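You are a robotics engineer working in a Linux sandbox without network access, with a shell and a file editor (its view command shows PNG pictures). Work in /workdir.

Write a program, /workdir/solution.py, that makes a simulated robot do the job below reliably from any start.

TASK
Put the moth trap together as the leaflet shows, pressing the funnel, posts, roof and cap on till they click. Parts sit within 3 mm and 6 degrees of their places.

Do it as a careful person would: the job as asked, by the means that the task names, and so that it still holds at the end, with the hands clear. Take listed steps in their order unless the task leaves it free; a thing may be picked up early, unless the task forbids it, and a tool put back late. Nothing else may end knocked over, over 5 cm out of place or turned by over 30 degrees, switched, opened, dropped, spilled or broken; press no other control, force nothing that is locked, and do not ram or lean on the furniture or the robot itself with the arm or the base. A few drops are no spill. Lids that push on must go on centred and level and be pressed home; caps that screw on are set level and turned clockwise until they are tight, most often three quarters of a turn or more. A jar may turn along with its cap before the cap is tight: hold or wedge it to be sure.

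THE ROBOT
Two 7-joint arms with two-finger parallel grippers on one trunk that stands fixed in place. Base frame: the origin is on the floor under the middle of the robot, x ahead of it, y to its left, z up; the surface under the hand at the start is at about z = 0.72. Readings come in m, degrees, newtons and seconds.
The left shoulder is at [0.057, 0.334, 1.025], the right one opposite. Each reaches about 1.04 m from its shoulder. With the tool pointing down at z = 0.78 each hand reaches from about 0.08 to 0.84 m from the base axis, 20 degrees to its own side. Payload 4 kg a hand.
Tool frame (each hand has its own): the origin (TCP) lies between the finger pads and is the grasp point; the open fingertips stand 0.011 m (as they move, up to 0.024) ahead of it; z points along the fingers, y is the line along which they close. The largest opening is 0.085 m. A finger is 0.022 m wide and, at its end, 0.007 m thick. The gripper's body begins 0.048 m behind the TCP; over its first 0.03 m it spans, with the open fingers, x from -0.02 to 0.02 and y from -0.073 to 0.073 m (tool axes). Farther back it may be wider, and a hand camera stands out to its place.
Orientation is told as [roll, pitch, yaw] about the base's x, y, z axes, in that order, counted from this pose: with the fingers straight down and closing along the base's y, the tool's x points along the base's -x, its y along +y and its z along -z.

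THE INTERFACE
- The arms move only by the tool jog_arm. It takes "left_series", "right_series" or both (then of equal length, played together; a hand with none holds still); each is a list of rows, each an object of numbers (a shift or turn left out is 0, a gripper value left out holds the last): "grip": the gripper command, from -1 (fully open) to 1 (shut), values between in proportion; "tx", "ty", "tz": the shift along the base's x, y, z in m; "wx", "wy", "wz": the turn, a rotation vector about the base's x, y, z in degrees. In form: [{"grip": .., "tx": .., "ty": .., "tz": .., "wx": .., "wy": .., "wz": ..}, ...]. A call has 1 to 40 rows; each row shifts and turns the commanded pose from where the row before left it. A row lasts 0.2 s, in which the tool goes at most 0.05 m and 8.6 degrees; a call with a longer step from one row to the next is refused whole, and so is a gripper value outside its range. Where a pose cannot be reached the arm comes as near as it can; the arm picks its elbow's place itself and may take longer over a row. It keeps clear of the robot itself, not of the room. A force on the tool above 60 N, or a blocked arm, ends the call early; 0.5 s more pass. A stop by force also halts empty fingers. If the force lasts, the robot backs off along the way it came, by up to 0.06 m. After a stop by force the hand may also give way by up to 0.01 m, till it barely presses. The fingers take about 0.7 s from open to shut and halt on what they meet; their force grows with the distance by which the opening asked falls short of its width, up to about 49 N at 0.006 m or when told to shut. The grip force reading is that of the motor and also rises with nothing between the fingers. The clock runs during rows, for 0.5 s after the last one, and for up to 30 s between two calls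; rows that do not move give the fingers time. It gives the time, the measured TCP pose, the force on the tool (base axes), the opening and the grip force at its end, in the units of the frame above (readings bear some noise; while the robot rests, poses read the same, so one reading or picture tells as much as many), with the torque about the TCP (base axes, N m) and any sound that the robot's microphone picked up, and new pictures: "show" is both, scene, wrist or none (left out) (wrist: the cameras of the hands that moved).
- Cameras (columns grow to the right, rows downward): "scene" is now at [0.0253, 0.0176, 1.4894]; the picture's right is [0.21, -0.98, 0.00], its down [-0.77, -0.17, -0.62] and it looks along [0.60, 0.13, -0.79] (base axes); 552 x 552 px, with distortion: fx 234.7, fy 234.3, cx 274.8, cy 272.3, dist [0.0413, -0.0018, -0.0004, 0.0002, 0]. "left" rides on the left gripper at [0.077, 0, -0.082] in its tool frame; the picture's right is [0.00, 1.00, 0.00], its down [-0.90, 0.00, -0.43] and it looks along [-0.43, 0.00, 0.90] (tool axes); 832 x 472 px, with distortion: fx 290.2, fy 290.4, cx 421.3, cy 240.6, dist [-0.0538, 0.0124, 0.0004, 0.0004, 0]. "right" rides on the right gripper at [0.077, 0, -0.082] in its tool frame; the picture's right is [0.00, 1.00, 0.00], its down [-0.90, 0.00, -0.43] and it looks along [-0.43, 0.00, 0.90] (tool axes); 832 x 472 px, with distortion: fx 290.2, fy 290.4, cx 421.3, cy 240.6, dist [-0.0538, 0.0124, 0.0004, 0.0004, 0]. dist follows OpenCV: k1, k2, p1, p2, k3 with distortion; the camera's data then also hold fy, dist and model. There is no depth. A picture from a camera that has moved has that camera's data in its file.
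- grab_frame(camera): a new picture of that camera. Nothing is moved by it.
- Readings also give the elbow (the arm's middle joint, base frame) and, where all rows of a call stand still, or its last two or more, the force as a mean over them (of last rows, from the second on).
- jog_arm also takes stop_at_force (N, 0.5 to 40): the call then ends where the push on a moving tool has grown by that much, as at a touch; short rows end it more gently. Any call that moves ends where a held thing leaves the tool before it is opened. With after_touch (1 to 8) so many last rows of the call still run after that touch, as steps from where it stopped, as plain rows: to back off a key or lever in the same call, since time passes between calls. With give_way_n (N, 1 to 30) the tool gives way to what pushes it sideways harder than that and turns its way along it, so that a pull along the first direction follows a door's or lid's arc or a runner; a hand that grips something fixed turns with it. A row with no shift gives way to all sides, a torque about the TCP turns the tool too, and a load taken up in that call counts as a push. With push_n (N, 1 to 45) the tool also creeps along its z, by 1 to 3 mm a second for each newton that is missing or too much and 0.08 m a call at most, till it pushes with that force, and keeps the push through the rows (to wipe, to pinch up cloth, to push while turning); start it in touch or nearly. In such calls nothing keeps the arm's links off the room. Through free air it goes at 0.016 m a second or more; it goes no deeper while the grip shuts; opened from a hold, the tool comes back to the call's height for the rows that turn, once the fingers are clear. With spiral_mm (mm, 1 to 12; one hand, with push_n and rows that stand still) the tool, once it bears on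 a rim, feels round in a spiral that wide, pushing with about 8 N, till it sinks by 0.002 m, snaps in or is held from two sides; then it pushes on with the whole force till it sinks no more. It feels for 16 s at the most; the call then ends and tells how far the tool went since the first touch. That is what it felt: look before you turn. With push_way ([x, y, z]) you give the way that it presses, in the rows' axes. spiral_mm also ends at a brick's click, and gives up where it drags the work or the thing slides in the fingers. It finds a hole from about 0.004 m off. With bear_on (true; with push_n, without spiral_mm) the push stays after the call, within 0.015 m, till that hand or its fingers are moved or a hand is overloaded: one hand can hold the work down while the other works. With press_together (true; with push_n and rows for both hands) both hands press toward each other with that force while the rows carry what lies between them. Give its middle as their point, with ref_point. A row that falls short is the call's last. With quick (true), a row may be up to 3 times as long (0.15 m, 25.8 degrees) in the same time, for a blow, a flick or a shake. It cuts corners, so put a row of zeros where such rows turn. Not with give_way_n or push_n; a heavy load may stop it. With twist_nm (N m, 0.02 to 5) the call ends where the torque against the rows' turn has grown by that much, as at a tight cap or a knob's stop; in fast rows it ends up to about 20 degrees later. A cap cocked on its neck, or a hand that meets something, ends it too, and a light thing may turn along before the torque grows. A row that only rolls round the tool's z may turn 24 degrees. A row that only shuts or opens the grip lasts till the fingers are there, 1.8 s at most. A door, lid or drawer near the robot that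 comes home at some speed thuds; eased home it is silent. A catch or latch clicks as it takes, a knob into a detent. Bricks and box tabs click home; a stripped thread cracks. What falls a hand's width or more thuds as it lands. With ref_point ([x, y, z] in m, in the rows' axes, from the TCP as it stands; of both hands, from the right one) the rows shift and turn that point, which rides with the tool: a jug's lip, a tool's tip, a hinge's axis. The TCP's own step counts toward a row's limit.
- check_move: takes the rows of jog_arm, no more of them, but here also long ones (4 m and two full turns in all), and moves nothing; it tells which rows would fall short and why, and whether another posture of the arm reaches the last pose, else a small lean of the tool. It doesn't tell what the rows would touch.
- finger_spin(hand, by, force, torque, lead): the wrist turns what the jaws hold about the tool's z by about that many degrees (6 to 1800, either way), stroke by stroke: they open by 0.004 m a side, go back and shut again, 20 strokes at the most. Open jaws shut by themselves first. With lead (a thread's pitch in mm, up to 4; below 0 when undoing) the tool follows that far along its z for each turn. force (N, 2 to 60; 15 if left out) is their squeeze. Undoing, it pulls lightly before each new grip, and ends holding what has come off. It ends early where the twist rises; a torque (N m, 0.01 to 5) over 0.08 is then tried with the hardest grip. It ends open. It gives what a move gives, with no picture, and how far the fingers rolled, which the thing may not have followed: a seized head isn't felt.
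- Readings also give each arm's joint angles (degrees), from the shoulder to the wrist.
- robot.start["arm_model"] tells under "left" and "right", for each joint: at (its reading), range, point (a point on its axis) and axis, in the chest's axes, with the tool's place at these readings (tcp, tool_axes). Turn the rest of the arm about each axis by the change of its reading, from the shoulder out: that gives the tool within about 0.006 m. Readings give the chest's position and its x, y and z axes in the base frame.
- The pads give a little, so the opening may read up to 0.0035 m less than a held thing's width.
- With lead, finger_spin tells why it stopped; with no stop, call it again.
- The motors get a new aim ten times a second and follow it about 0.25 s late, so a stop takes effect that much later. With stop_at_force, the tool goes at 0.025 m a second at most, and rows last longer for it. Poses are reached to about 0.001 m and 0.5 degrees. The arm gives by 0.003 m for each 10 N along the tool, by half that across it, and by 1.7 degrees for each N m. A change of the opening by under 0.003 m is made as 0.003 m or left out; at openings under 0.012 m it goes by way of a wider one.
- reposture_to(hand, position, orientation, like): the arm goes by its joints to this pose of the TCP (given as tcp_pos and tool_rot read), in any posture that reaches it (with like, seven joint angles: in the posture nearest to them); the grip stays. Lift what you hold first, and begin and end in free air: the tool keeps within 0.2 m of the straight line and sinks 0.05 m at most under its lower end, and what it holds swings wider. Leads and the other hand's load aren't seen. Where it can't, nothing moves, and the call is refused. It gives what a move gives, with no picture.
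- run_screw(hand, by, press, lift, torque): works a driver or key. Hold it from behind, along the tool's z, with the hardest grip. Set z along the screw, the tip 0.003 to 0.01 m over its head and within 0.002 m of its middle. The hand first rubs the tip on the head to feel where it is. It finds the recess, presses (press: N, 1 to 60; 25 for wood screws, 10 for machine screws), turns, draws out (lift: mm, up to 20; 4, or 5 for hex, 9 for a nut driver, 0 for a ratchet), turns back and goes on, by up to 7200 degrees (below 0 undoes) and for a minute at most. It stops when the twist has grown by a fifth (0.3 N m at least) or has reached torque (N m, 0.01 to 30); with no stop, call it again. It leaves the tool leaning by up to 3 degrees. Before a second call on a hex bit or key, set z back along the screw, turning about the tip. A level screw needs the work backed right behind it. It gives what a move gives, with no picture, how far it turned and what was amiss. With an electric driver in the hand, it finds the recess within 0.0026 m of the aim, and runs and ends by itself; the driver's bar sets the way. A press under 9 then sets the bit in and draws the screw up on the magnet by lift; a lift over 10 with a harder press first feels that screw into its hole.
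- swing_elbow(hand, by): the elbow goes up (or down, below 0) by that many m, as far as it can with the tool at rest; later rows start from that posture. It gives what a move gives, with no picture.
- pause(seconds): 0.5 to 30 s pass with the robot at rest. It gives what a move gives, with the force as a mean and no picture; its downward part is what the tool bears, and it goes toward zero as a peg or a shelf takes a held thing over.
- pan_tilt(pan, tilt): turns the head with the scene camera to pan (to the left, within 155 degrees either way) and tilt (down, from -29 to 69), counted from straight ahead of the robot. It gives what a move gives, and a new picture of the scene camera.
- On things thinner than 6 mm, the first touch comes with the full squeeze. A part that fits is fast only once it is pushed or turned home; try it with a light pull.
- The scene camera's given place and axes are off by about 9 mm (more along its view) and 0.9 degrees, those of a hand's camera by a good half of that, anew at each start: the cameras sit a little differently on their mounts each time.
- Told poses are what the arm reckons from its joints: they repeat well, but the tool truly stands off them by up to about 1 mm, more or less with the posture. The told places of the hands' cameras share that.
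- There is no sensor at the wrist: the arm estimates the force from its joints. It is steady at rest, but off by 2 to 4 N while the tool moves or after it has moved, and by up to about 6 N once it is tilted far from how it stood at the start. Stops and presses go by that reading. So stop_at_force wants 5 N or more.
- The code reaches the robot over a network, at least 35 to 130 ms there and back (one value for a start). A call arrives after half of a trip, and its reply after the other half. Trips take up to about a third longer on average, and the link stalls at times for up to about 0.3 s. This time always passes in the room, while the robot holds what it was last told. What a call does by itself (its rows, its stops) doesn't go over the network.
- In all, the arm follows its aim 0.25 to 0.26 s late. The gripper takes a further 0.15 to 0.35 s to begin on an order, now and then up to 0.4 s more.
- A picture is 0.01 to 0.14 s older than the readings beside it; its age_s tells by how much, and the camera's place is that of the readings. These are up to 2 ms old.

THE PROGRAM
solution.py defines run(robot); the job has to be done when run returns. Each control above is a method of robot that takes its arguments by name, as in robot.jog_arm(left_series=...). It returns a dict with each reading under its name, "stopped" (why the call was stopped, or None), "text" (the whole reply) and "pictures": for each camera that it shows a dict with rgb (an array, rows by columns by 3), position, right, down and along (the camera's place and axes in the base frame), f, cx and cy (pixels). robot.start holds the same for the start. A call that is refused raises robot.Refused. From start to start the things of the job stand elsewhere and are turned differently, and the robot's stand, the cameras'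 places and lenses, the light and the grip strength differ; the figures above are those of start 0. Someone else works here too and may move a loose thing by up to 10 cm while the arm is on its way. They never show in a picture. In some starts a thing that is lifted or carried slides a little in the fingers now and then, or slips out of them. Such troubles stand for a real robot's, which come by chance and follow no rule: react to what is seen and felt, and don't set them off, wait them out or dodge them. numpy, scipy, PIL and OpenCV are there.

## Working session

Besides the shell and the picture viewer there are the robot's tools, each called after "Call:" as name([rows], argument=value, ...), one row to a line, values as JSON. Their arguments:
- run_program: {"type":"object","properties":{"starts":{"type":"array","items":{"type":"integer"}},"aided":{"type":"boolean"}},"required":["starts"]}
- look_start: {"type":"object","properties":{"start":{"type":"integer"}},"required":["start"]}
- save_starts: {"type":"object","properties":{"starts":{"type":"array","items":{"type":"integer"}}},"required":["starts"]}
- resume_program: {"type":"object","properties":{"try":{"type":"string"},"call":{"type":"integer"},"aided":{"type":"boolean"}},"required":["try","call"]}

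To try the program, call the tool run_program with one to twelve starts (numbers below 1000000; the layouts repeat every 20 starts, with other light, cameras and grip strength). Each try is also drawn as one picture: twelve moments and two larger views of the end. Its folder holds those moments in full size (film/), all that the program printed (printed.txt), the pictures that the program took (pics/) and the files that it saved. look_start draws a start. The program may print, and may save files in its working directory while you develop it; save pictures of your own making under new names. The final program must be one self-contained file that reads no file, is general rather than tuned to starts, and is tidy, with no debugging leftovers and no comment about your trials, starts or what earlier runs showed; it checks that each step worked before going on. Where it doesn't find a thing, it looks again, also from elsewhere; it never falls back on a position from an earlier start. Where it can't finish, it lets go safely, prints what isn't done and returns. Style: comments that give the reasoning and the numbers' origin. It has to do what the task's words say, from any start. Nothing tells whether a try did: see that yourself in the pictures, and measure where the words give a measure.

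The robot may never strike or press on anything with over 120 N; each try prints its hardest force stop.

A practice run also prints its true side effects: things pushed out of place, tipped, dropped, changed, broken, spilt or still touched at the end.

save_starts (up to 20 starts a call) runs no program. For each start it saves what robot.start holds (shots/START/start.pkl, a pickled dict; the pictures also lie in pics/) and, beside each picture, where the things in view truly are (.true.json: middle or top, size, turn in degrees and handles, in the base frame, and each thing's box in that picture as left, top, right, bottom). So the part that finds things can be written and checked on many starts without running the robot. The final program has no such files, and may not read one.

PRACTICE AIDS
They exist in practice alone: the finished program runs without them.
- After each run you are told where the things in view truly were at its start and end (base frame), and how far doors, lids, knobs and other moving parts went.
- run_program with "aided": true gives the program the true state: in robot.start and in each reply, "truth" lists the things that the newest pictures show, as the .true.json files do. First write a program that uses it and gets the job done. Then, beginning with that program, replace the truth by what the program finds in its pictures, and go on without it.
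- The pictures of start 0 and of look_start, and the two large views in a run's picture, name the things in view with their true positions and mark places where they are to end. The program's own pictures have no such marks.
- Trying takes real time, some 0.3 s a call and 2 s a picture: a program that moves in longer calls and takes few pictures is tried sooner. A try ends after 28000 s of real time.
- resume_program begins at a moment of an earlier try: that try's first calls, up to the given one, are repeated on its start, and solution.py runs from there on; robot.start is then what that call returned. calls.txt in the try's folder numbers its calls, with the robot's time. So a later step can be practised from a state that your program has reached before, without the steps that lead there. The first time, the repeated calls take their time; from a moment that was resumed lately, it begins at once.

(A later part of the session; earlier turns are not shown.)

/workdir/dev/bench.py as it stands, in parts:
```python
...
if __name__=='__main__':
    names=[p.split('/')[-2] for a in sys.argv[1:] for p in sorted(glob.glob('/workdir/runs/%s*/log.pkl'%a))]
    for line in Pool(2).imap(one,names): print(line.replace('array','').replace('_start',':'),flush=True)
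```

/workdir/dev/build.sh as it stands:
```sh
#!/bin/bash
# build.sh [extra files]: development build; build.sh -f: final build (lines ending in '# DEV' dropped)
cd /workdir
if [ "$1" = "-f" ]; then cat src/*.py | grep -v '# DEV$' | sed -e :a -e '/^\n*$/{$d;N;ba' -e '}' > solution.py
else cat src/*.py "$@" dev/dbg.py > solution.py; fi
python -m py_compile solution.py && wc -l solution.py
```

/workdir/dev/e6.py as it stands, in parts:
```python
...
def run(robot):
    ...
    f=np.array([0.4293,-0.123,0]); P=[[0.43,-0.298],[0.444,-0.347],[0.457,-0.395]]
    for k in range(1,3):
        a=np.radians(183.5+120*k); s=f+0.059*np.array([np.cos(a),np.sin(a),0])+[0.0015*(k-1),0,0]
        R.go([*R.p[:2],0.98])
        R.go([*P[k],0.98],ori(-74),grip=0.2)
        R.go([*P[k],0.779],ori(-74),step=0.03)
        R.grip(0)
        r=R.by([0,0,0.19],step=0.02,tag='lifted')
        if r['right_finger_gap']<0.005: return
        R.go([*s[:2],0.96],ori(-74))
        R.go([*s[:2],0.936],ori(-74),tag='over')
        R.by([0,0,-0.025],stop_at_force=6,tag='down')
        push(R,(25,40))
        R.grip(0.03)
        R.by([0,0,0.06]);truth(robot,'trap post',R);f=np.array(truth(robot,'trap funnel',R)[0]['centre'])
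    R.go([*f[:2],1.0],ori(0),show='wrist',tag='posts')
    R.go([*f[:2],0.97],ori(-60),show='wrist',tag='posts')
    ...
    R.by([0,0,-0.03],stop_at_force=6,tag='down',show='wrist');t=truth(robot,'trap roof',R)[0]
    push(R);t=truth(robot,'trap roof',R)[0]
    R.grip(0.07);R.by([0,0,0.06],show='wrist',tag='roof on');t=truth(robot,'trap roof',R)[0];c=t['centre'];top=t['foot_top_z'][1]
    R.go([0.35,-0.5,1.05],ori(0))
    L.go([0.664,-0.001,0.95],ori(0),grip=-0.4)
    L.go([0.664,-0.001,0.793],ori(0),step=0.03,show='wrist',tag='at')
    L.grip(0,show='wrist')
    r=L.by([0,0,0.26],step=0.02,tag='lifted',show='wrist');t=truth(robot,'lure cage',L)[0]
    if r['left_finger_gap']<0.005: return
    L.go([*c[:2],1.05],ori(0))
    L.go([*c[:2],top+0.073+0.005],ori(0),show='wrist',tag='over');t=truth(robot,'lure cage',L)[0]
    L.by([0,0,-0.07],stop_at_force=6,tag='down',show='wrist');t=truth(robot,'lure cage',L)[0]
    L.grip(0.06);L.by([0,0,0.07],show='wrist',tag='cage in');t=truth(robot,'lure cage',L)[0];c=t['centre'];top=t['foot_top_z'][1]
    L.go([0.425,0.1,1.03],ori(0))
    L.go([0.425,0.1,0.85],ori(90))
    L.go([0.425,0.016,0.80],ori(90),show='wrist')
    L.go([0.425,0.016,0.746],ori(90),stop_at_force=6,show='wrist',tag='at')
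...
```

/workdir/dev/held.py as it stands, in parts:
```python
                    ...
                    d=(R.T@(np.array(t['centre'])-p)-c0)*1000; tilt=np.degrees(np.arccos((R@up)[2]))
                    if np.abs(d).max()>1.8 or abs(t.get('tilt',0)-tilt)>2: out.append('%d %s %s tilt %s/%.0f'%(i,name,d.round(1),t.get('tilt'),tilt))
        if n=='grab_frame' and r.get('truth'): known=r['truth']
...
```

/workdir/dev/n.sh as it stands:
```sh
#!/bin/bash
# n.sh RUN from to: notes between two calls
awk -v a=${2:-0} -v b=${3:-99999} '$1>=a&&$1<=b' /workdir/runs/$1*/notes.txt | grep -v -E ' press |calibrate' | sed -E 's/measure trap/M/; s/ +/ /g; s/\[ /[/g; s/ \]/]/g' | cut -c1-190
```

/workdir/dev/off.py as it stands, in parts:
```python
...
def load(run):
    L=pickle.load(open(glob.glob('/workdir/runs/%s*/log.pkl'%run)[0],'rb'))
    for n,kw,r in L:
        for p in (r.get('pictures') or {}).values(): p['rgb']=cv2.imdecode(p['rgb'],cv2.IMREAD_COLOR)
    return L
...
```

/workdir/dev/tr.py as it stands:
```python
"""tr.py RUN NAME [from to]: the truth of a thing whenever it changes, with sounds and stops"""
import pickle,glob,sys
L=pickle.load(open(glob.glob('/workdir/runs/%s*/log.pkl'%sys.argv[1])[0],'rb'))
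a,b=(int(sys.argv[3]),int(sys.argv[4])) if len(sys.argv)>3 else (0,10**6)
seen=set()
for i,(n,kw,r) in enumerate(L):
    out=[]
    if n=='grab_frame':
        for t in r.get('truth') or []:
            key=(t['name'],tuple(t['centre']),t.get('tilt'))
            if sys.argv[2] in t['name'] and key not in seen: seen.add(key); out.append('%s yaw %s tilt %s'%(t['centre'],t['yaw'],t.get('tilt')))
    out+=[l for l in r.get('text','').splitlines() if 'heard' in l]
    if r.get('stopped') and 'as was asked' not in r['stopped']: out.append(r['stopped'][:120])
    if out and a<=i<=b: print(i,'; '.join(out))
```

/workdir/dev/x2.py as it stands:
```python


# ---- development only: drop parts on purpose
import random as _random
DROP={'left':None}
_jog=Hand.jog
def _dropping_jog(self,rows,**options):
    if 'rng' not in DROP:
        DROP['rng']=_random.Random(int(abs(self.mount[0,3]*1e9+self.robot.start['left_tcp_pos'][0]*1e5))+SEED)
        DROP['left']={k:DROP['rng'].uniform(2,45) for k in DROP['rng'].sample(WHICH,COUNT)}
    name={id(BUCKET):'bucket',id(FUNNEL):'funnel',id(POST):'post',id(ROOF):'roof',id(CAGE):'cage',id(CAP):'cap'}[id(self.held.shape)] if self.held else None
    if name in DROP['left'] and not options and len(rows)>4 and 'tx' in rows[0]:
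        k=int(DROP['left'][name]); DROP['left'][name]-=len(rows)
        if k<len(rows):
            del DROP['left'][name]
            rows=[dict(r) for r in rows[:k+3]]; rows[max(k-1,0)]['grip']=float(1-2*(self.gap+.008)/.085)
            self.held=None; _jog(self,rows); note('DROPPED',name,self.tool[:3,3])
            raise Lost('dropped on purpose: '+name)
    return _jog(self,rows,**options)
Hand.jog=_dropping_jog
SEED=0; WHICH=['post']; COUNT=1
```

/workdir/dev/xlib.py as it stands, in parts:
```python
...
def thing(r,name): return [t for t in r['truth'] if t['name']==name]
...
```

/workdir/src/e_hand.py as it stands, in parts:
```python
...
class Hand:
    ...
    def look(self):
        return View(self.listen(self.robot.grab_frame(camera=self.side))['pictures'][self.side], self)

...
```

Call:
run_program(starts=[60,62,63,65], aided=true)

```text
start 60: the program ran to its end; ended at 517 s after 321 calls; force stops 0; side effects: none; picture: runs/021_start60/film.png
truly, at the start (base frame, m): trap bucket middle [0.66, 0.1, 0.77], turned -90.0 degrees; lure cage middle [0.678, 0.452, 0.756], turned -112.0 degrees; trap funnel middle [0.523, 0.3, 0.754], turned -62.0 degrees; trap post middle [0.522, -0.111, 0.758], turned -73.0 degrees; trap post middle [0.536, -0.159, 0.758], turned -73.0 degrees; trap post middle [0.55, -0.207, 0.758], turned -73.0 degrees; trap roof middle [0.742, -0.116, 0.733], turned 173.0 degrees; cage cap middle [0.59, 0.568, 0.728], turned 16.0 degrees; post rack middle [0.536, -0.159, 0.73], turned -73.0 degrees; cage stand middle [0.59, 0.48, 0.733], turned -90.0 degrees
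truly, at the end (base frame, m): trap bucket middle [0.428, 0.044, 0.77], turned -86.0 degrees; lure cage middle [0.427, 0.044, 0.924], turned -173.0 degrees; trap funnel middle [0.428, 0.044, 0.845], turned -134.0 degrees; trap post middle [0.442, 0.101, 0.897], turned -27.0 degrees; trap post middle [0.47, 0.003, 0.897], turned -43.0 degrees; trap post middle [0.371, 0.028, 0.897], turned -119.0 degrees; trap roof middle [0.428, 0.044, 0.928], turned -134.0 degrees; cage cap middle [0.427, 0.044, 0.962], turned -43.0 degrees; cage stand middle [0.59, 0.48, 0.733], turned -90.0 degrees
post 1: dropped on purpose: post
The moth trap is put together.
calls 322 cpu 51

start 62: the program ran to its end; ended at 610 s after 364 calls; force stops 0; side effects: none; picture: runs/021_start62/film.png
truly, at the start (base frame, m): trap bucket middle [0.456, 0.029, 0.77], turned 160.0 degrees; lure cage middle [0.785, 0.421, 0.756], turned 72.0 degrees; trap funnel middle [0.492, 0.249, 0.754], turned -8.0 degrees; trap post middle [0.508, -0.163, 0.758], turned -71.0 degrees; trap post middle [0.524, -0.21, 0.758], turned -71.0 degrees; trap post middle [0.54, -0.258, 0.758], turned -71.0 degrees; trap roof middle [0.725, -0.233, 0.733], turned 71.0 degrees; cage cap middle [0.635, 0.479, 0.728], turned -21.0 degrees; cage stand middle [0.54, 0.43, 0.733], turned -90.0 degrees; post rack middle [0.524, -0.21, 0.73], turned -71.0 degrees; leaflet middle [0.867, 0.137, 0.853], turned -86.0 degrees
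truly, at the end (base frame, m): trap bucket middle [0.455, 0.029, 0.77], turned 161.0 degrees; lure cage middle [0.455, 0.028, 0.924], turned -19.0 degrees; trap funnel middle [0.455, 0.029, 0.845], turned 1.0 degrees; trap post middle [0.404, -0.001, 0.897], turned -119.0 degrees; trap post middle [0.455, 0.088, 0.897], turned -40.0 degrees; trap post middle [0.507, 0.0, 0.897], turned -55.0 degrees; trap roof middle [0.455, 0.029, 0.928], turned 121.0 degrees; cage cap middle [0.455, 0.028, 0.962], turned -65.0 degrees; cage stand middle [0.54, 0.43, 0.733], turned -90.0 degrees; post rack middle [0.524, -0.211, 0.73], turned -71.0 degrees
funnel: it is not where it was
post 1: dropped on purpose: post
The moth trap is put together.
calls 365 cpu 80

start 63: the program ran to its end; ended at 919 s after 446 calls; force stops 0; side effects: none; picture: runs/021_start63/film.png
truly, at the start (base frame, m): trap bucket middle [0.428, -0.123, 0.77], turned 108.0 degrees; lure cage middle [0.664, -0.001, 0.756], turned 171.0 degrees; trap funnel middle [0.567, 0.153, 0.754], turned 93.0 degrees; trap post middle [0.43, -0.298, 0.758], turned -74.0 degrees; trap post middle [0.444, -0.347, 0.758], turned -74.0 degrees; trap post middle [0.457, -0.395, 0.758], turned -74.0 degrees; trap roof middle [0.676, -0.326, 0.733], turned -90.0 degrees; cage cap middle [0.425, 0.016, 0.728], turned -180.0 degrees; post rack middle [0.444, -0.347, 0.73], turned -74.0 degrees; cage stand middle [0.54, 0.28, 0.733], turned -90.0 degrees
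truly, at the end (base frame, m): trap bucket middle [0.452, -0.084, 0.77], turned 110.0 degrees; lure cage middle [0.664, -0.001, 0.756], turned 171.0 degrees; trap funnel middle [0.452, -0.084, 0.845], turned 48.0 degrees; trap post middle [0.44, -0.142, 0.897], turned -42.0 degrees; trap post middle [0.508, -0.066, 0.897], turned -42.0 degrees; trap roof middle [0.676, -0.326, 0.733], turned -90.0 degrees; cage cap middle [0.425, 0.016, 0.728], turned -180.0 degrees; post rack middle [0.444, -0.347, 0.73], turned -74.0 degrees; cage stand middle [0.54, 0.28, 0.733], turned -90.0 degrees
post 1: dropped on purpose: post
post 1: it is not where it was
post 3: it is not to be seen
post 3: it is not to be seen
post 3: it is not to be seen
post 3: it is not to be seen
post 3: it is not to be seen
post 3: it is not to be seen
post 3: it is not to be seen
post 3: it is not to be seen
Not fitted: post 3, roof, lure cage, cap
calls 447 cpu 227

start 65: the program ran to its end; ended at 816 s after 357 calls; force stops 0; side effects: none; picture: runs/021_start65/film.png
truly, at the start (base frame, m): trap bucket middle [0.586, -0.123, 0.77], turned 94.0 degrees; lure cage middle [0.734, 0.29, 0.756], turned -145.0 degrees; trap funnel middle [0.586, 0.128, 0.754], turned -88.0 degrees; trap post middle [0.416, -0.172, 0.758], turned -112.0 degrees; trap post middle [0.397, -0.218, 0.758], turned -112.0 degrees; trap post middle [0.379, -0.265, 0.758], turned -112.0 degrees; trap roof middle [0.643, -0.424, 0.733], turned -172.0 degrees; cage cap middle [0.368, -0.013, 0.728], turned -2.0 degrees; post rack middle [0.397, -0.218, 0.73], turned -112.0 degrees; cage stand middle [0.54, 0.28, 0.733], turned -90.0 degrees
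truly, at the end (base frame, m): trap bucket middle [0.381, 0.128, 0.77], turned 129.0 degrees; lure cage middle [0.734, 0.29, 0.756], turned -145.0 degrees; trap funnel middle [0.381, 0.128, 0.845], turned -65.0 degrees; trap post middle [0.435, 0.153, 0.897], turned -72.0 degrees; trap post middle [0.396, -0.23, 0.761], turned -130.0 degrees; trap post middle [0.333, 0.163, 0.897], turned -56.0 degrees; trap roof middle [0.643, -0.424, 0.733], turned -172.0 degrees; cage cap middle [0.368, -0.013, 0.728], turned -2.0 degrees; post rack middle [0.398, -0.219, 0.73], turned -112.0 degrees; cage stand middle [0.54, 0.28, 0.733], turned -90.0 degrees
bucket: it is not where it was
post 2: dropped on purpose: post
post 3: it is not where it was
post 3: it is not to be seen
post 3: it is not to be seen
post 3: it is not where it was
post 3: it is not to be seen
post 3: it is not where it was
post 3: it is not where it was
post 3: it is not to be seen
Not fitted: post 3, roof, lure cage, cap
calls 358 cpu 233
```

```bash
cd /workdir && cat > dev/drops.py <<'E'
"""drops.py RUN..: true resting poses that are not upright, or not at a usual height, and the setbacks around them"""
import pickle,glob,sys,numpy as np
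USUAL={'trap bucket':(.77,),'trap funnel':(.754,.845,.846),'trap post':(.758,.897,.898),'trap roof':(.733,.928,.929),'lure cage':(.756,.924),'cage cap':(.728,.962,.963)}
for f in sorted(sum((glob.glob('/workdir/runs/%s*/log.pkl'%a) for a in sys.argv[1:]),[])):
    L=pickle.load(open(f,'rb')); seen=set(); last={}; out=[]
    for i,(n,kw,r) in enumerate(L):
        if 'left_tcp_pos' in r: last=r
        if n!='grab_frame' or max(last['left_grasp_force']*(last['left_finger_gap']>.003),last['right_grasp_force']*(last['right_finger_gap']>.003))>15: continue
        for t in r.get('truth') or []:
            key=(t['name'],tuple(np.round(np.array(t['centre'])*250)),t.get('tilt',0)//5)
            if t['name'] in USUAL and key not in seen and (t.get('tilt',0)>2 or min(abs(t['centre'][2]-z) for z in USUAL[t['name']])>.0015):
                seen.add(key); out.append((i,'%s %s tilt %s'%(t['name'],t['centre'],t.get('tilt'))))
    out+=[(int(l.split()[0]),' '.join(l.split()[1:])[:70]) for l in open(f.replace('log.pkl','notes.txt')) if 'DROPPED' in l or 'SETBACK' in l and 'on purpose' not in l]
    print('==',f.split('/')[-2]); prev=None
    for i,x in sorted(out):
        if x!=prev: print(' ',i,x)
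        prev=x
E
python dev/drops.py 021; dev/n.sh 021_start62 | grep -E -A22 'plan post 3' | cut -c1-170
```

```text
== 021_start60
  101 DROPPED post [ 0.55 -0.2 0.87]
  105 trap post [0.616, -0.193, 0.727] tilt 90
  200 trap post [0.4, -0.359, 0.726] tilt 90
== 021_start62
  35 SETBACK funnel it is not where it was
  112 DROPPED post [ 0.51 -0.15 0.88]
  116 trap post [0.493, -0.104, 0.727] tilt 90
  219 trap post [0.614, 0.22, 0.727] tilt 90
== 021_start63
  88 DROPPED post [ 0.44 -0.33 0.9 ]
  92 trap post [0.451, -0.366, 0.771] tilt 0
  181 trap post [0.41, -0.176, 0.91] tilt 0
  201 trap post [0.458, -0.039, 0.731] tilt 90
  202 SETBACK post 1 it is not where it was
  305 SETBACK post 3 it is not to be seen
== 021_start65
  34 SETBACK bucket it is not where it was
  145 DROPPED post [ 0.4 -0.22 0.84]
  149 trap post [0.396, -0.23, 0.761] tilt 25
  201 SETBACK post 3 it is not where it was
  222 SETBACK post 3 it is not to be seen
  266 SETBACK post 3 it is not where it was
  287 SETBACK post 3 it is not to be seen
  311 SETBACK post 3 it is not where it was
  357 SETBACK post 3 it is not to be seen
200 plan post 3 left 5.34 [0.49 -0.09 0.75 99.19 -0.56 -0.08 0.] [0.61 0.23 0.75 90. 0. 0. 0.]
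203 follow [492.89 -103.59 726.63] [-0.25 0.26 -1.1] 0.91 86
205 follow [492.97 -103.53 725.88] [0.07 0.06 -0.75] 0.84 78
212 gripped 12.8 [0.29 -0.2 -0.32]
217 plan post 3 left 18.49 [0.61 0.24 0.75 90. -45. 0. 0.] [0.39 -0.01 0.92 15.43 12.02 -43.37 0.]
220 follow [614.19 219.76 727.64] [4.19 -0.24 1.14] 0.87 90
222 follow [614.1 219.82 727.64] [-0.09 0.06 0.] 0.88 87
229 gripped 12.4 [0.23 -0.1 0.31]
231 M [454.09 30.47 719.85] [-1.13 2.22 -0.15] -29.73 0.86 382 held [-0.27 0.03 0.02] [-0.64 -0.14 0.01] 0.76 54
233 M [454.49 30.24 720.06] [0.29 -0.12 0.06] -29.79 0.86 368 held [-0.39 0.06 0.07] [-0.64 -0.16 0.01] 0.75 53
239 down 1.31 [0.08 -0.42 1.35] [-1.6 -0.4 4.2]
242 follow [454.56 30.32 824.01] [-0.24 -0.12 0.01] 0.84 451
242 inspect 1.91 0.69 0.83 52 clicked False
246 follow [454.89 30.01 824.07] [0.32 -0.31 0.05] 0.87 372
254 follow [455.05 29.85 823.96] [0.16 -0.16 -0.11] 0.88 379
254 inspect 1.11 1.12 0.79 42 clicked True
256 plan roof right 1.77 [0.72 -0.23 0.75 -124.3 10.29 -6.31 0.] [0.46 0.03 0.95 -74.62 11.47 3.03 -0.]
259 follow [726.17 -232.7 732.86] [1.57 -0.78 -0.61] 0.85 203
261 follow [726.06 -232.66 732.53] [-0.11 0.04 -0.33] 0.83 177
268 gripped 42.4 [-0.36 -0.31 -0.09]
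271 M [454.98 30.37 720.35] [0.26 0.71 0.35] -29.68 0.93 289 held [0.05 -0.22 -0.41] [-0.07 0.1 -0.17] 0.67 123
277 down 1.56 [0.2 0.47 1.57] [0.1 -0.9 -0.1]
288 follow [455.47 30.88 830.51] [0.16 0.31 0.36] 0.85 176
288 inspect 0.14 0.21 0.83 152 clicked True
290 plan lure cage left 4.87 [0.78 0.42 0.8 164.79 -5.6 -21.26 0.] [0.46 0.03 0.97 75.83 -21.15 5.36 0.]
293 follow [785.27 421.3 756.07] [-1.12 -1.17 0.52] 0.9 82
295 follow [785.24 421.04 756.3] [-0.03 -0.26 0.23] 0.74 67
```

```bash
cd /workdir && dev/n.sh 021_start63 105 203 | grep -v 'found [rcl]' | cut -c1-170; python dev/tr.py 021_start63 bucket 60 205; grep press runs/021_start63/notes.txt | awk '$1>150&&$1<185'
```

```text
110 found trap [427.54 -123.4 719.8] -105.03 0.91 next is on False
110 found post 1 [429.47 -298.78 757.98 1. 0.84 0.39] [448.72 -369.12 760.34 1. 0.66 0.31]
111 plan post 1 right 1.15 [0.45 -0.37 0.78 -89.31 0.12 -0.02 0.] [0.41 -0.18 0.92 -60.03 -0.07 0.06 0.]
114 follow [451.16 -372.68 758.14] [2.44 -3.57 -2.2] 0.7 44
116 follow [451.28 -375.32 758.54] [0.12 -2.64 0.4] 0.91 61
123 gripped 12.8 [-0.16 -0.24 0.15]
125 M [427.58 -123.2 719.66] [0.21 0.07 -0.34] -104.92 0.97 308 held [0.11 0.38 -2.2] [-0.44 0.2 -0.01] 0.64 23
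127 M [427.92 -123.45 719.84] [0.29 -0.17 -0.16] -104.87 0.96 290 held [0.37 0.49 -7.33] [-0.02 0.65 0.02] 0.61 22
133 down 7.51 [0.64 0.34 7.51] [0.6 0.7 -0.3]
136 M [428.07 -123.57 719.57] [0.16 -0.12 -0.43] -105.02 0.96 299 held [0.11 0.39 -2.35] [-0.33 0.17 -0.] 0.64 23
138 M [427.72 -123.58 719.66] [-0.34 0.02 -0.34] -104.98 0.96 287 held [0.03 0.42 -7.38] [0.36 0.07 0.01] 0.4 14
144 down 7.47 [-0.88 0.18 7.47] [-0.1 1.9 -0.2]
147 M [427.97 -123.76 719.49] [0.25 -0.18 -0.51] -105.0 0.96 298 held [0.1 0.41 -2.45] [-0.3 0.14 0.] 0.64 23
149 M [427.88 -123.23 719.52] [-0.15 0.41 -0.48] -105.03 0.97 279 held [0. 0.24 7.99] [-0.16 0.01 -0.] 0.07 2
155 down -6.5 [-0.71 0.95 -6.5] [-1.6 1.6 -0.4]
158 M [427.77 -123.4 719.58] [-0.12 -0.19 -0.42] -104.99 0.96 315 held [-0.05 0.37 -1.65] [-0.44 0.05 0.] 0.62 23
160 M [427.6 -123.31 719.31] [-0.06 0.17 -0.69] -105.01 0.97 289 held [-0.36 0.06 0.64] [-0.59 -0.02 0.] 0.12 5
166 down -0.65 [0.29 -0.95 -0.65] [-0.4 1.1 -0.3]
182 follow [428.71 -123.21 823.55] [0.83 0.08 -0.45] 0.83 305
182 inspect 2.96 2.29 1.0 65 clicked False
186 follow [428.29 -123.17 823.36] [-0.41 0.05 -0.19] 0.94 352
202 follow [429.66 -107.67 822.7] [1.37 15.5 -0.66] 0.06 23
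202 SETBACK post 1 it is not where it was
69 heard: snap
181 [0.429, -0.123, 0.77] yaw 108.0 tilt 0
201 [0.453, -0.085, 0.77] yaw 109.0 tilt 0
167 press 3.0 0.0 [-1.51  0.33  6.08] 0
168 press 6.0 0.0 [-2.88 -0.61 12.84] 0
169 press 9.0 0.0 [-4.21 -1.57 19.6 ] 0
170 press 12.0 0.0 [-5.49 -2.57 26.37] 0
171 press 15.0 0.0 [-6.79 -3.59 33.13] 0
172 press 18.0 0.1 [-7.94 -4.59 39.78] 0
173 press 21.0 0.9 [-9.1  -3.67 44.6 ] 0
174 press 22.5 1.3 [-7.54 -4.8  45.55] 0
175 press 24.0 2.7 [-9.08 -4.84 47.44] 0
176 press 25.5 4.1 [-9.   -5.19 48.72] 0
177 press 27.0 5.0 [-9.26 -5.3  49.04] 0
178 press 28.5 6.5 [-9.62 -5.09 49.51] 0
```

```bash
cd /workdir
sed -i "s/^SEED=.*/SEED=0; WHICH=['funnel','roof','cage','cap']; COUNT=4; ATTEMPTS=3/" dev/x2.py; dev/build.sh dev/x2.py
```

```text
1492 solution.py
```

Call:
run_program(starts=[66,68,72,73,74,75,78,79], aided=true)

```text
start 66: the program ran to its end; ended at 720 s after 417 calls; force stops 0; side effects: none; picture: runs/022_start66/film.png
truly, at the start (base frame, m): trap bucket middle [0.499, 0.044, 0.77], turned 96.0 degrees; lure cage middle [0.647, 0.3, 0.756], turned -156.0 degrees; trap funnel middle [0.424, 0.302, 0.754], turned 163.0 degrees; trap post middle [0.58, -0.086, 0.758], turned -85.0 degrees; trap post middle [0.584, -0.136, 0.758], turned -85.0 degrees; trap post middle [0.589, -0.186, 0.758], turned -85.0 degrees; trap roof middle [0.842, -0.191, 0.733], turned 177.0 degrees; cage cap middle [0.721, 0.388, 0.728], turned -26.0 degrees; post rack middle [0.584, -0.136, 0.73], turned -85.0 degrees; cage stand middle [0.54, 0.48, 0.733], turned -90.0 degrees
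truly, at the end (base frame, m): trap bucket middle [0.5, 0.046, 0.77], turned 95.0 degrees; lure cage middle [0.5, 0.045, 0.924], turned 75.0 degrees; trap funnel middle [0.5, 0.046, 0.845], turned 179.0 degrees; trap post middle [0.449, 0.076, 0.897], turned -26.0 degrees; trap post middle [0.551, 0.074, 0.897], turned -41.0 degrees; trap post middle [0.499, -0.013, 0.897], turned -71.0 degrees; trap roof middle [0.5, 0.046, 0.928], turned -60.0 degrees; cage cap middle [0.5, 0.045, 0.962], turned -87.0 degrees; cage stand middle [0.54, 0.48, 0.733], turned -90.0 degrees
funnel: it is not where it was
funnel: dropped on purpose: funnel
roof: dropped on purpose: roof
lure cage: dropped on purpose: cage
The moth trap is put together.
calls 418 cpu 112

start 68: the program ran to its end; ended at 259 s after 106 calls; force stops 0; side effects: none; picture: runs/022_start68/film.png
truly, at the start (base frame, m): trap bucket middle [0.606, -0.063, 0.77], turned 14.0 degrees; lure cage middle [0.561, 0.128, 0.756], turned -147.0 degrees; trap funnel middle [0.718, 0.189, 0.754], turned -11.0 degrees; trap post middle [0.605, -0.231, 0.758], turned -94.0 degrees; trap post middle [0.601, -0.281, 0.758], turned -94.0 degrees; trap post middle [0.597, -0.331, 0.758], turned -94.0 degrees; trap roof middle [0.797, -0.309, 0.733], turned -91.0 degrees; cage cap middle [0.558, 0.249, 0.728], turned 143.0 degrees; post rack middle [0.601, -0.281, 0.73], turned -94.0 degrees; cage stand middle [0.64, 0.38, 0.733], turned -90.0 degrees
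truly, at the end (base frame, m): trap bucket middle [0.455, -0.007, 0.77], turned 16.0 degrees; lure cage middle [0.561, 0.128, 0.756], turned -147.0 degrees; trap funnel middle [0.559, -0.042, 0.8], turned -74.0 degrees; trap post middle [0.605, -0.231, 0.758], turned -94.0 degrees; trap post middle [0.601, -0.281, 0.758], turned -94.0 degrees; trap post middle [0.597, -0.331, 0.758], turned -94.0 degrees; trap roof middle [0.797, -0.309, 0.733], turned -91.0 degrees; cage cap middle [0.558, 0.249, 0.728], turned 143.0 degrees; post rack middle [0.601, -0.281, 0.73], turned -94.0 degrees; cage stand middle [0.64, 0.38, 0.733], turned -90.0 degrees
funnel: it is not where it was
funnel: dropped on purpose: funnel
funnel: it is not to be seen
Not fitted: funnel, post 1, post 2, post 3, roof, lure cage, cap
calls 107 cpu 70

start 72: the program ran to its end; ended at 573 s after 302 calls; force stops 0; side effects: none; picture: runs/022_start72/film.png
truly, at the start (base frame, m): trap bucket middle [0.555, -0.086, 0.77], turned 32.0 degrees; lure cage middle [0.419, 0.316, 0.756], turned -82.0 degrees; trap funnel middle [0.445, 0.131, 0.754], turned -72.0 degrees; trap post middle [0.53, -0.267, 0.758], turned -113.0 degrees; trap post middle [0.51, -0.313, 0.758], turned -113.0 degrees; trap post middle [0.49, -0.359, 0.758], turned -113.0 degrees; trap roof middle [0.701, -0.399, 0.733], turned 4.0 degrees; cage cap middle [0.649, 0.312, 0.728], turned 75.0 degrees; post rack middle [0.51, -0.313, 0.73], turned -113.0 degrees; cage stand middle [0.54, 0.28, 0.733], turned -90.0 degrees
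truly, at the end (base frame, m): trap bucket middle [0.382, -0.058, 0.789], turned 2.0 degrees; lure cage middle [0.419, 0.316, 0.756], turned -82.0 degrees; trap funnel middle [0.386, 0.016, 0.799], turned -35.0 degrees; trap post middle [0.446, 0.067, 0.794], turned -153.0 degrees; trap post middle [0.349, 0.075, 0.761], turned -23.0 degrees; trap post middle [0.369, 0.061, 0.861], turned -63.0 degrees; trap roof middle [0.417, -0.207, 0.733], turned 25.0 degrees; cage cap middle [0.649, 0.312, 0.728], turned 75.0 degrees; post rack middle [0.51, -0.313, 0.73], turned -113.0 degrees; cage stand middle [0.54, 0.28, 0.733], turned -90.0 degrees
bucket: it is not where it was
funnel: dropped on purpose: funnel
roof: dropped on purpose: roof
roof: the trap is not where it was
roof: the bucket is not to be seen
Not fitted: roof, lure cage, cap
calls 303 cpu 99

start 73: the program ran to its end; ended at 476 s after 267 calls; force stops 0; side effects: none; picture: runs/022_start73/film.png
truly, at the start (base frame, m): trap bucket middle [0.574, -0.082, 0.77], turned 132.0 degrees; lure cage middle [0.761, 0.297, 0.756], turned 155.0 degrees; trap funnel middle [0.596, 0.153, 0.754], turned -96.0 degrees; trap post middle [0.485, -0.294, 0.758], turned -113.0 degrees; trap post middle [0.466, -0.34, 0.758], turned -113.0 degrees; trap post middle [0.446, -0.386, 0.758], turned -113.0 degrees; trap roof middle [0.639, -0.316, 0.733], turned 4.0 degrees; cage cap middle [0.471, 0.297, 0.728], turned 0.0 degrees; post rack middle [0.466, -0.34, 0.73], turned -113.0 degrees; cage stand middle [0.54, 0.28, 0.733], turned -90.0 degrees
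truly, at the end (base frame, m): trap bucket middle [0.449, -0.019, 0.77], turned 113.0 degrees; lure cage middle [0.761, 0.297, 0.756], turned 155.0 degrees; trap funnel middle [0.449, -0.019, 0.845], turned -74.0 degrees; trap post middle [0.435, -0.076, 0.897], turned -81.0 degrees; trap post middle [0.506, -0.003, 0.897], turned -81.0 degrees; trap post middle [0.407, 0.023, 0.897], turned -65.0 degrees; trap roof middle [0.399, -0.1, 0.802], turned 52.0 degrees; cage cap middle [0.471, 0.297, 0.728], turned 0.0 degrees; post rack middle [0.466, -0.34, 0.73], turned -113.0 degrees; cage stand middle [0.54, 0.28, 0.733], turned -90.0 degrees
funnel: dropped on purpose: funnel
roof: dropped on purpose: roof
roof: it is not to be seen
roof: it is not to be seen
Not fitted: roof, lure cage, cap
calls 268 cpu 86

start 74: the program ran to its end; ended at 531 s after 352 calls; force stops 0; side effects: none; picture: runs/022_start74/film.png
truly, at the start (base frame, m): trap bucket middle [0.397, -0.126, 0.77], turned -77.0 degrees; lure cage middle [0.519, 0.035, 0.756], turned 132.0 degrees; trap funnel middle [0.658, 0.019, 0.754], turned 111.0 degrees; trap post middle [0.467, -0.299, 0.758], turned -100.0 degrees; trap post middle [0.459, -0.348, 0.758], turned -100.0 degrees; trap post middle [0.45, -0.398, 0.758], turned -100.0 degrees; trap roof middle [0.675, -0.198, 0.733], turned -90.0 degrees; cage cap middle [0.337, 0.179, 0.728], turned -139.0 degrees; post rack middle [0.459, -0.348, 0.73], turned -100.0 degrees; cage stand middle [0.54, 0.28, 0.733], turned -90.0 degrees
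truly, at the end (base frame, m): trap bucket middle [0.396, -0.125, 0.77], turned -77.0 degrees; lure cage middle [0.621, 0.058, 0.735], turned -9.0 degrees; trap funnel middle [0.396, -0.125, 0.845], turned 119.0 degrees; trap post middle [0.344, -0.154, 0.897], turned -71.0 degrees; trap post middle [0.396, -0.066, 0.897], turned -56.0 degrees; trap roof middle [0.396, -0.125, 0.928], turned -120.0 degrees; cage cap middle [0.337, 0.179, 0.728], turned -139.0 degrees; post rack middle [0.458, -0.348, 0.73], turned -100.0 degrees; cage stand middle [0.54, 0.28, 0.733], turned -90.0 degrees
lure cage: dropped on purpose: cage
lure cage: it did not go into its place
lure cage: it did not go into its place
Not fitted: lure cage, cap
calls 353 cpu 56

start 75: the program ran to its end; ended at 730 s after 389 calls; force stops 1, the hardest at 60 N; side effects: trap cage is still touched; picture: runs/022_start75/film.png
truly, at the start (base frame, m): trap bucket middle [0.695, -0.088, 0.77], turned -107.0 degrees; lure cage middle [0.681, 0.442, 0.756], turned -54.0 degrees; trap funnel middle [0.552, 0.118, 0.754], turned -79.0 degrees; trap post middle [0.489, -0.182, 0.758], turned -61.0 degrees; trap post middle [0.513, -0.225, 0.758], turned -61.0 degrees; trap post middle [0.537, -0.269, 0.758], turned -61.0 degrees; trap roof middle [0.752, -0.357, 0.733], turned -80.0 degrees; cage cap middle [0.832, 0.041, 0.728], turned -142.0 degrees; post rack middle [0.513, -0.225, 0.73], turned -61.0 degrees; cage stand middle [0.64, 0.33, 0.733], turned -90.0 degrees
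truly, at the end (base frame, m): trap bucket middle [0.408, 0.003, 0.77], turned -91.0 degrees; lure cage middle [0.331, -0.432, 1.052], turned -8.0 degrees; trap funnel middle [0.408, 0.003, 0.845], turned -77.0 degrees; trap post middle [0.39, -0.054, 0.897], turned -53.0 degrees; trap post middle [0.368, 0.046, 0.897], turned -32.0 degrees; trap post middle [0.465, 0.016, 0.897], turned -34.0 degrees; trap roof middle [0.408, 0.003, 0.928], turned -77.0 degrees; cage cap middle [0.832, 0.041, 0.728], turned -142.0 degrees; post rack middle [0.514, -0.226, 0.73], turned -61.0 degrees
bucket: it is not where it was
funnel: dropped on purpose: funnel
roof: dropped on purpose: roof
lure cage: dropped on purpose: cage
lure cage: the fingers met something on their way down
lure cage: the trap is not where it was
Withdrawing: the right arm did not get where it was sent (stopped in row 32 (right hand): the force on the tool passed its limit at 60 N (the readings are from after the stop); the commanded pose is now the measured one)
Not fitted: lure cage, cap
calls 390 cpu 128

start 78: the program ran to its end; ended at 588 s after 324 calls; force stops 0; side effects: none; picture: runs/022_start78/film.png
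truly, at the start (base frame, m): trap bucket middle [0.574, -0.036, 0.77], turned -125.0 degrees; lure cage middle [0.605, 0.428, 0.756], turned 164.0 degrees; trap funnel middle [0.643, 0.235, 0.754], turned 153.0 degrees; trap post middle [0.617, -0.194, 0.758], turned -82.0 degrees; trap post middle [0.624, -0.243, 0.758], turned -82.0 degrees; trap post middle [0.631, -0.293, 0.758], turned -82.0 degrees; trap roof middle [0.826, -0.149, 0.733], turned 60.0 degrees; cage cap middle [0.654, 0.49, 0.728], turned -72.0 degrees; post rack middle [0.624, -0.243, 0.73], turned -82.0 degrees
truly, at the end (base frame, m): trap bucket middle [0.471, -0.001, 0.77], turned -116.0 degrees; lure cage middle [0.605, 0.428, 0.756], turned 164.0 degrees; trap funnel middle [0.471, -0.001, 0.845], turned 168.0 degrees; trap post middle [0.527, 0.017, 0.897], turned -57.0 degrees; trap post middle [0.427, 0.038, 0.897], turned -50.0 degrees; trap post middle [0.458, -0.059, 0.897], turned -48.0 degrees; trap roof middle [0.417, -0.082, 0.802], turned 138.0 degrees; cage cap middle [0.654, 0.49, 0.728], turned -72.0 degrees
funnel: dropped on purpose: funnel
post 1: it slipped out of the fingers
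roof: dropped on purpose: roof
roof: it is not to be seen
roof: it is not to be seen
Not fitted: roof, lure cage, cap
calls 325 cpu 103

start 79: the program ran to its end; ended at 234 s after 95 calls; force stops 0; side effects: none; picture: runs/022_start79/film.png
truly, at the start (base frame, m): trap bucket middle [0.643, 0.02, 0.77], turned -3.0 degrees; lure cage middle [0.767, 0.232, 0.756], turned -66.0 degrees; trap funnel middle [0.583, 0.215, 0.754], turned 180.0 degrees; trap post middle [0.444, -0.098, 0.758], turned -90.0 degrees; trap post middle [0.445, -0.148, 0.758], turned -90.0 degrees; trap post middle [0.445, -0.198, 0.758], turned -90.0 degrees; trap roof middle [0.604, -0.211, 0.733], turned 77.0 degrees; cage cap middle [0.447, 0.361, 0.728], turned -170.0 degrees; post rack middle [0.445, -0.148, 0.73], turned -90.0 degrees; cage stand middle [0.54, 0.38, 0.733], turned -90.0 degrees
truly, at the end (base frame, m): trap bucket middle [0.398, 0.069, 0.77], turned 16.0 degrees; lure cage middle [0.767, 0.232, 0.756], turned -66.0 degrees; trap funnel middle [0.51, 0.088, 0.8], turned 162.0 degrees; trap post middle [0.444, -0.098, 0.758], turned -90.0 degrees; trap post middle [0.445, -0.148, 0.758], turned -90.0 degrees; trap post middle [0.445, -0.198, 0.758], turned -90.0 degrees; trap roof middle [0.604, -0.211, 0.733], turned 77.0 degrees; cage cap middle [0.447, 0.361, 0.728], turned -170.0 degrees; cage stand middle [0.54, 0.38, 0.733], turned -90.0 degrees; post rack middle [0.445, -0.148, 0.73], turned -90.0 degrees
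funnel: dropped on purpose: funnel
funnel: it is not to be seen
funnel: it is not to be seen
Not fitted: funnel, post 1, post 2, post 3, roof, lure cage, cap
calls 96 cpu 65
```

```bash
cd /workdir && python dev/drops.py 022 | cut -c1-100; dev/n.sh 022_start72 255 285 | grep -v 'found [cl]' | cut -c1-170; echo; dev/n.sh 022_start75 325 390 | grep -v 'found [c]' | cut -c1-170
```

```text
== 022_start66
  35 SETBACK funnel it is not where it was
  67 DROPPED funnel [0.51 0.37 0.89]
  237 DROPPED roof [ 0.84 -0.19 0.85]
  304 DROPPED cage [0.64 0.29 0.89]
  307 lure cage [0.598, 0.271, 0.736] tilt 85
== 022_start68
  53 SETBACK funnel it is not where it was
  86 DROPPED funnel [ 0.53 -0.03 0.92]
  89 trap funnel [0.559, -0.042, 0.8] tilt 50
  106 SETBACK funnel it is not to be seen
== 022_start72
  35 SETBACK bucket it is not where it was
  89 DROPPED funnel [0.43 0.05 0.92]
  247 DROPPED roof [ 0.36 -0.2 0.98]
  286 SETBACK roof the trap is not where it was
  296 SETBACK roof the bucket is not to be seen
== 022_start73
  58 DROPPED funnel [0.54 0.07 0.92]
  225 DROPPED roof [ 0.38 -0.13 0.98]
  229 trap roof [0.399, -0.1, 0.802] tilt 83
  247 SETBACK roof it is not to be seen
== 022_start74
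  199 DROPPED cage [ 0.44 -0.06 1.03]
  202 lure cage [0.472, -0.008, 0.736] tilt 85
  241 lure cage [0.62, 0.058, 0.736] tilt 85
  295 SETBACK lure cage it did not go into its place
== 022_start75
  34 SETBACK bucket it is not where it was
  87 DROPPED funnel [0.51 0.16 0.89]
  255 DROPPED roof [ 0.73 -0.35 0.85]
  322 DROPPED cage [0.42 0.01 1.03]
  355 SETBACK lure cage the fingers met something on their way down
  388 SETBACK lure cage the trap is not where it was
== 022_start78
  62 DROPPED funnel [0.55 0.04 0.92]
  142 SETBACK post 1 it slipped out of the fingers
  283 DROPPED roof [ 0.46 -0.01 0.98]
  286 trap roof [0.417, -0.082, 0.802] tilt 84
  304 SETBACK roof it is not to be seen
== 022_start79
  54 DROPPED funnel [0.47 0.06 0.92]
  57 trap funnel [0.51, 0.088, 0.8] tilt 49
  75 SETBACK funnel it is not to be seen
269 found trap [388.17 -60.52 720.18] 18.96 0.83 next is on False
269 found roof [417.4 -205.85 733.43 1. 0.98 0.55]
271 plan roof left 1.67 [0.42 -0.21 0.75 69.99 0.45 -0.14 0.] [0.39 -0.06 0.95 93.96 -0.06 -0.04 0.]
274 follow [417.13 -206.82 733.01] [-0.27 -0.98 -0.41] 0.95 259
276 follow [417.15 -206.34 732.71] [0.02 0.48 -0.31] 0.82 188
283 gripped 42.4 [-0. -0.21 0.2]

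343 found trap [390.61 -30.87 720.09] 14.84 0.79 next is on False
343 found lure cage [436.74 51.55 756.35 1. 0.9 0.58]
344 plan lure cage right 11.04 [0.44 0.06 0.8 -122.02 -18.51 11.81 0.] [0.39 -0.03 0.97 -15.14 -5.86 -21.16 0.]
347 follow [436.46 51.5 756.09] [-0.28 -0.05 -0.25] 0.92 116
349 follow [435.89 50.76 755.41] [-0.57 -0.74 -0.69] 0.87 112
355 SETBACK lure cage the fingers met something on their way down
376 found trap [389.72 -32.87 719.91] 14.1 0.82 next is on False
376 found lure cage [436.86 51.46 756.11 1. 0.91 0.67] [223.91 -137.38 735.82 0.01 0.57 0.23] [946.64 96.78 739.91 0. 0.54 0.22] [947.29 164.38 740.77 0.01 0.52 0.2]
377 plan lure cage right 9.9 [0.44 0.06 0.8 -120.34 -19.01 11.11 0.] [0.39 -0.03 0.97 -15.87 -6.19 -21.1 0.]
380 follow [436.62 51.45 756.24] [-0.24 -0.01 0.12] 0.86 107
382 follow [435.79 50.76 755.29] [-0.83 -0.69 -0.95] 0.89 114
386 gripped 34.6 [-0.08 -0.64 -0.08]
388 M [390.39 -48.09 719.78] [0.5 -15.51 -0.22] 68.08 0.05 14 held [0.05 -0.23 -0.02] [0.64 0.54 -0.04] 0.71 72
388 SETBACK lure cage the trap is not where it was
```

```bash
cd /workdir
dev/n.sh 022_start74 218 296 | grep -v 'found [c]' | cut -c1-170; python dev/held.py 022_start74 022_start66 2>/dev/null; python dev/tr.py 022_start74 'lure' 240 296;  dev/n.sh 022_start66 322 385 | grep -E 'plan|M|down|grip' | cut -c1-170
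```

```text
220 found trap [395.13 -125.88 719.54] -30.45 0.83 next is on False
220 found lure cage [471.98 -7.93 735.94 0.03 0.74 0.49] [953.62 50.75 738.1 0.11 0.51 0.18]
221 plan lure cage right 2.78 [0.47 -0.01 0.74 -134.97 -9.81 7.11 0.] [0.61 0.06 0.74 -0.52 4.83 -12.01 0.]
224 follow [472.23 -9.55 734.98] [0.25 -1.62 -0.96] 0.85 100
226 follow [471.87 -9.47 735.69] [-0.36 0.08 0.71] 0.77 86
233 gripped 72.4 [-0.07 0.72 2.62]
239 plan lure cage left 16.3 [0.61 0.1 0.75 90. -40.1 0. 0.] [0.39 -0.13 0.96 -0.4 -0.46 -44.85 0.]
242 follow [620.13 61.9 732.08] [10.13 1.9 -4.22] 0.76 108
244 follow [619.45 58.74 735.51] [-0.68 -3.16 3.43] 0.9 103
251 gripped 34.0 [0.22 -0.62 0.06]
253 M [394.45 -124.41 720.03] [-0.18 1.17 0.03] -30.75 0.8 145 held [-0.05 -0.33 -0.71] [-0.21 0.07 -0.03] 0.71 63
255 M [394.28 -124.54 719.99] [-0.2 -0.04 -0.01] -30.73 0.79 144 held [0.02 -0.19 -0.74] [0.04 0.18 -0.01] 0.72 63
261 down 51.85 [0.51 0.04 51.82] [0.9 -1.1 0.5]
264 M [394.39 -124.57 719.64] [0.11 -0.13 -0.37] -30.79 0.79 144 held [-0.05 -0.01 -0.56] [0.24 -0.18 0.01] 0.66 56
266 M [394.15 -124.74 720.1] [-0.19 -0.05 0.09] -30.72 0.8 146 held [0.08 -0.31 -0.59] [-0.05 0.13 -0.01] 0.7 62
272 down 51.29 [1.69 -0.41 51.37] [0.6 0.1 1.3]
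275 M [393.84 -124.21 719.72] [-0.28 0.43 -0.28] -30.67 0.82 147 held [0.02 -0.42 -0.66] [-0.39 -0. -0.01] 0.66 57
277 M [394.17 -124.65 720.48] [0.31 -0.31 0.48] -30.81 0.78 142 held [0.11 -0.5 -0.66] [-0.26 0.13 -0.] 0.73 65
283 down 51.97 [-0.73 0.09 51.97] [1.1 -0.2 1.2]
286 M [394.08 -124.52 720.07] [-0.04 0.01 0.06] -30.64 0.81 148 held [-0.06 -0.07 -0.59] [0.23 -0.13 0.01] 0.66 57
288 M [394.07 -124.6 720.17] [-0.14 0.06 0.16] -30.81 0.81 148 held [0.06 -0.5 -0.72] [-0.3 0.19 -0.02] 0.67 60
294 down 51.33 [1.82 0.55 51.31] [-0.8 -0.1 0.1]
295 SETBACK lure cage it did not go into its place
022_start66 66 LOST; 101 trap funnel [ 5.2 -0.5  0.1] tilt 1/0; 341 lure cage [0.6 0.3 0.7] tilt 3/84; 343 lure cage [1.3 0.3 0.1] tilt 3/84; 352 lure cage [0.8 0.3 0.5] tilt 3/84; 354 lure cage [ 1.  -0.5  0.7] tilt 3/85; 363 lure cage [1.6 0.  0.4] tilt 2/84; 365 lure cage [ 1.5 -0.3  0.5] tilt 2/84; 374 lure cage [ 1.2 -0.4  0.5] tilt 3/84; 376 lure cage [ 0.9 -0.3  0.6] tilt 3/84
022_start74 252 lure cage [-0.9  0.1 -0.2] tilt 9/76; 254 lure cage [ 0.1 -0.2 -0.1] tilt 8/77; 263 lure cage [-0.5 -0.2  0.2] tilt 8/77; 265 lure cage [-0.2 -0.1 -0.6] tilt 9/77; 274 lure cage [-0.1 -0.6 -0.7] tilt 8/77; 276 lure cage [-0.8 -0.5 -0.1] tilt 8/77; 285 lure cage [-0.3 -0.5 -0.6] tilt 8/77; 287 lure cage [ 0.1 -0.2 -0.2] tilt 8/77; 308 lure cage [-0.6 -0.2 -0.2] tilt 9/77; 310 lure cage [-0.3 -1.3 -0.4] tilt 9/77; 319 lure cage [-0.6 -0.4 -0.4] tilt 9/77; 321 lure cage [-0.5 -0.5 -0.3] tilt 9/76; 330 lure cage [-1.  -1.1 -0.1] tilt 9/76; 332 lure cage [-0.3 -0.3 -0.1] tilt 9/76; 341 lure cage [-0.7 -0.7 -0.2] tilt 9/76; 343 lure cage [-0.5 -1.1 -0.5] tilt 9/77
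241 [0.62, 0.058, 0.736] yaw -10.0 tilt 85
252 [0.396, -0.125, 0.996] yaw -137.0 tilt 9
254 [0.394, -0.125, 0.983] yaw -137.0 tilt 8
263 [0.395, -0.125, 0.995] yaw -137.0 tilt 8
265 [0.395, -0.125, 0.983] yaw -137.0 tilt 9
274 [0.394, -0.125, 0.995] yaw -137.0 tilt 8
276 [0.395, -0.125, 0.984] yaw -137.0 tilt 8
285 [0.395, -0.125, 0.996] yaw -137.0 tilt 8
287 [0.394, -0.124, 0.982] yaw -137.0 tilt 8
326 plan lure cage right 16.2 [0.56 0.25 0.75 30.42 19.43 -33.09 0.] [0.5 0.04 0.96 -90.51 44.99 -0.51 0.]
339 gripped 33.9 [0.21 -0.34 -0.02]
342 M [499.5 44.8 720.62] [-0.45 -0.07 0.62] -90.41 0.98 98 held [0.11 -0.03 -0.59] [0.01 0.4 0.] 0.98 53
344 M [499.36 44.63 720.61] [-0.1 -0.12 0.61] -90.4 0.97 104 held [0.12 -0.03 -0.56] [0. 0.41 -0.] 0.98 53
350 down 51.33 [0.23 -0.31 51.3] [0.7 -0.1 0.7]
353 M [499.46 44.74 720.62] [0.01 0.04 0.62] -90.46 0.99 98 held [0.12 -0.03 -0.55] [0. 0.41 -0.] 0.96 52
355 M [499.5 44.6 720.45] [0.13 -0.1 0.45] -90.48 0.96 104 held [0.12 -0.03 -0.56] [0.01 0.41 0.] 0.98 53
361 down 51.42 [-0.03 -0.12 51.45] [1. 0.7 1.2]
364 M [499.21 44.69 720.61] [-0.3 0.04 0.61] -90.43 0.97 98 held [0.12 -0.02 -0.57] [-0. 0.41 -0.] 0.96 52
366 M [499.56 44.64 720.52] [0.31 -0. 0.52] -90.43 0.97 107 held [0.11 -0.03 -0.59] [0.01 0.41 0.] 0.98 53
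372 down 52.25 [-0.56 0.48 52.25] [0.7 -0.9 0.9]
375 M [499.67 44.72 720.64] [0.09 0.04 0.64] -90.46 0.99 100 held [0.12 -0.02 -0.58] [-0.01 0.41 -0.] 0.96 52
377 M [499.36 44.83 720.5] [-0.25 0.11 0.5] -90.45 0.98 107 held [0.11 -0.03 -0.59] [0.01 0.41 0.] 0.98 53
380 down 1.95 [0.12 -0.27 1.95] [0.3 0.7 2.3]
385 plan cap left 1.46 [0.72 0.39 0.75 134.96 -8.48 -8.49 0.] [0.5 0.05 0.98 74.58 -11.28 3.17 0.]
```

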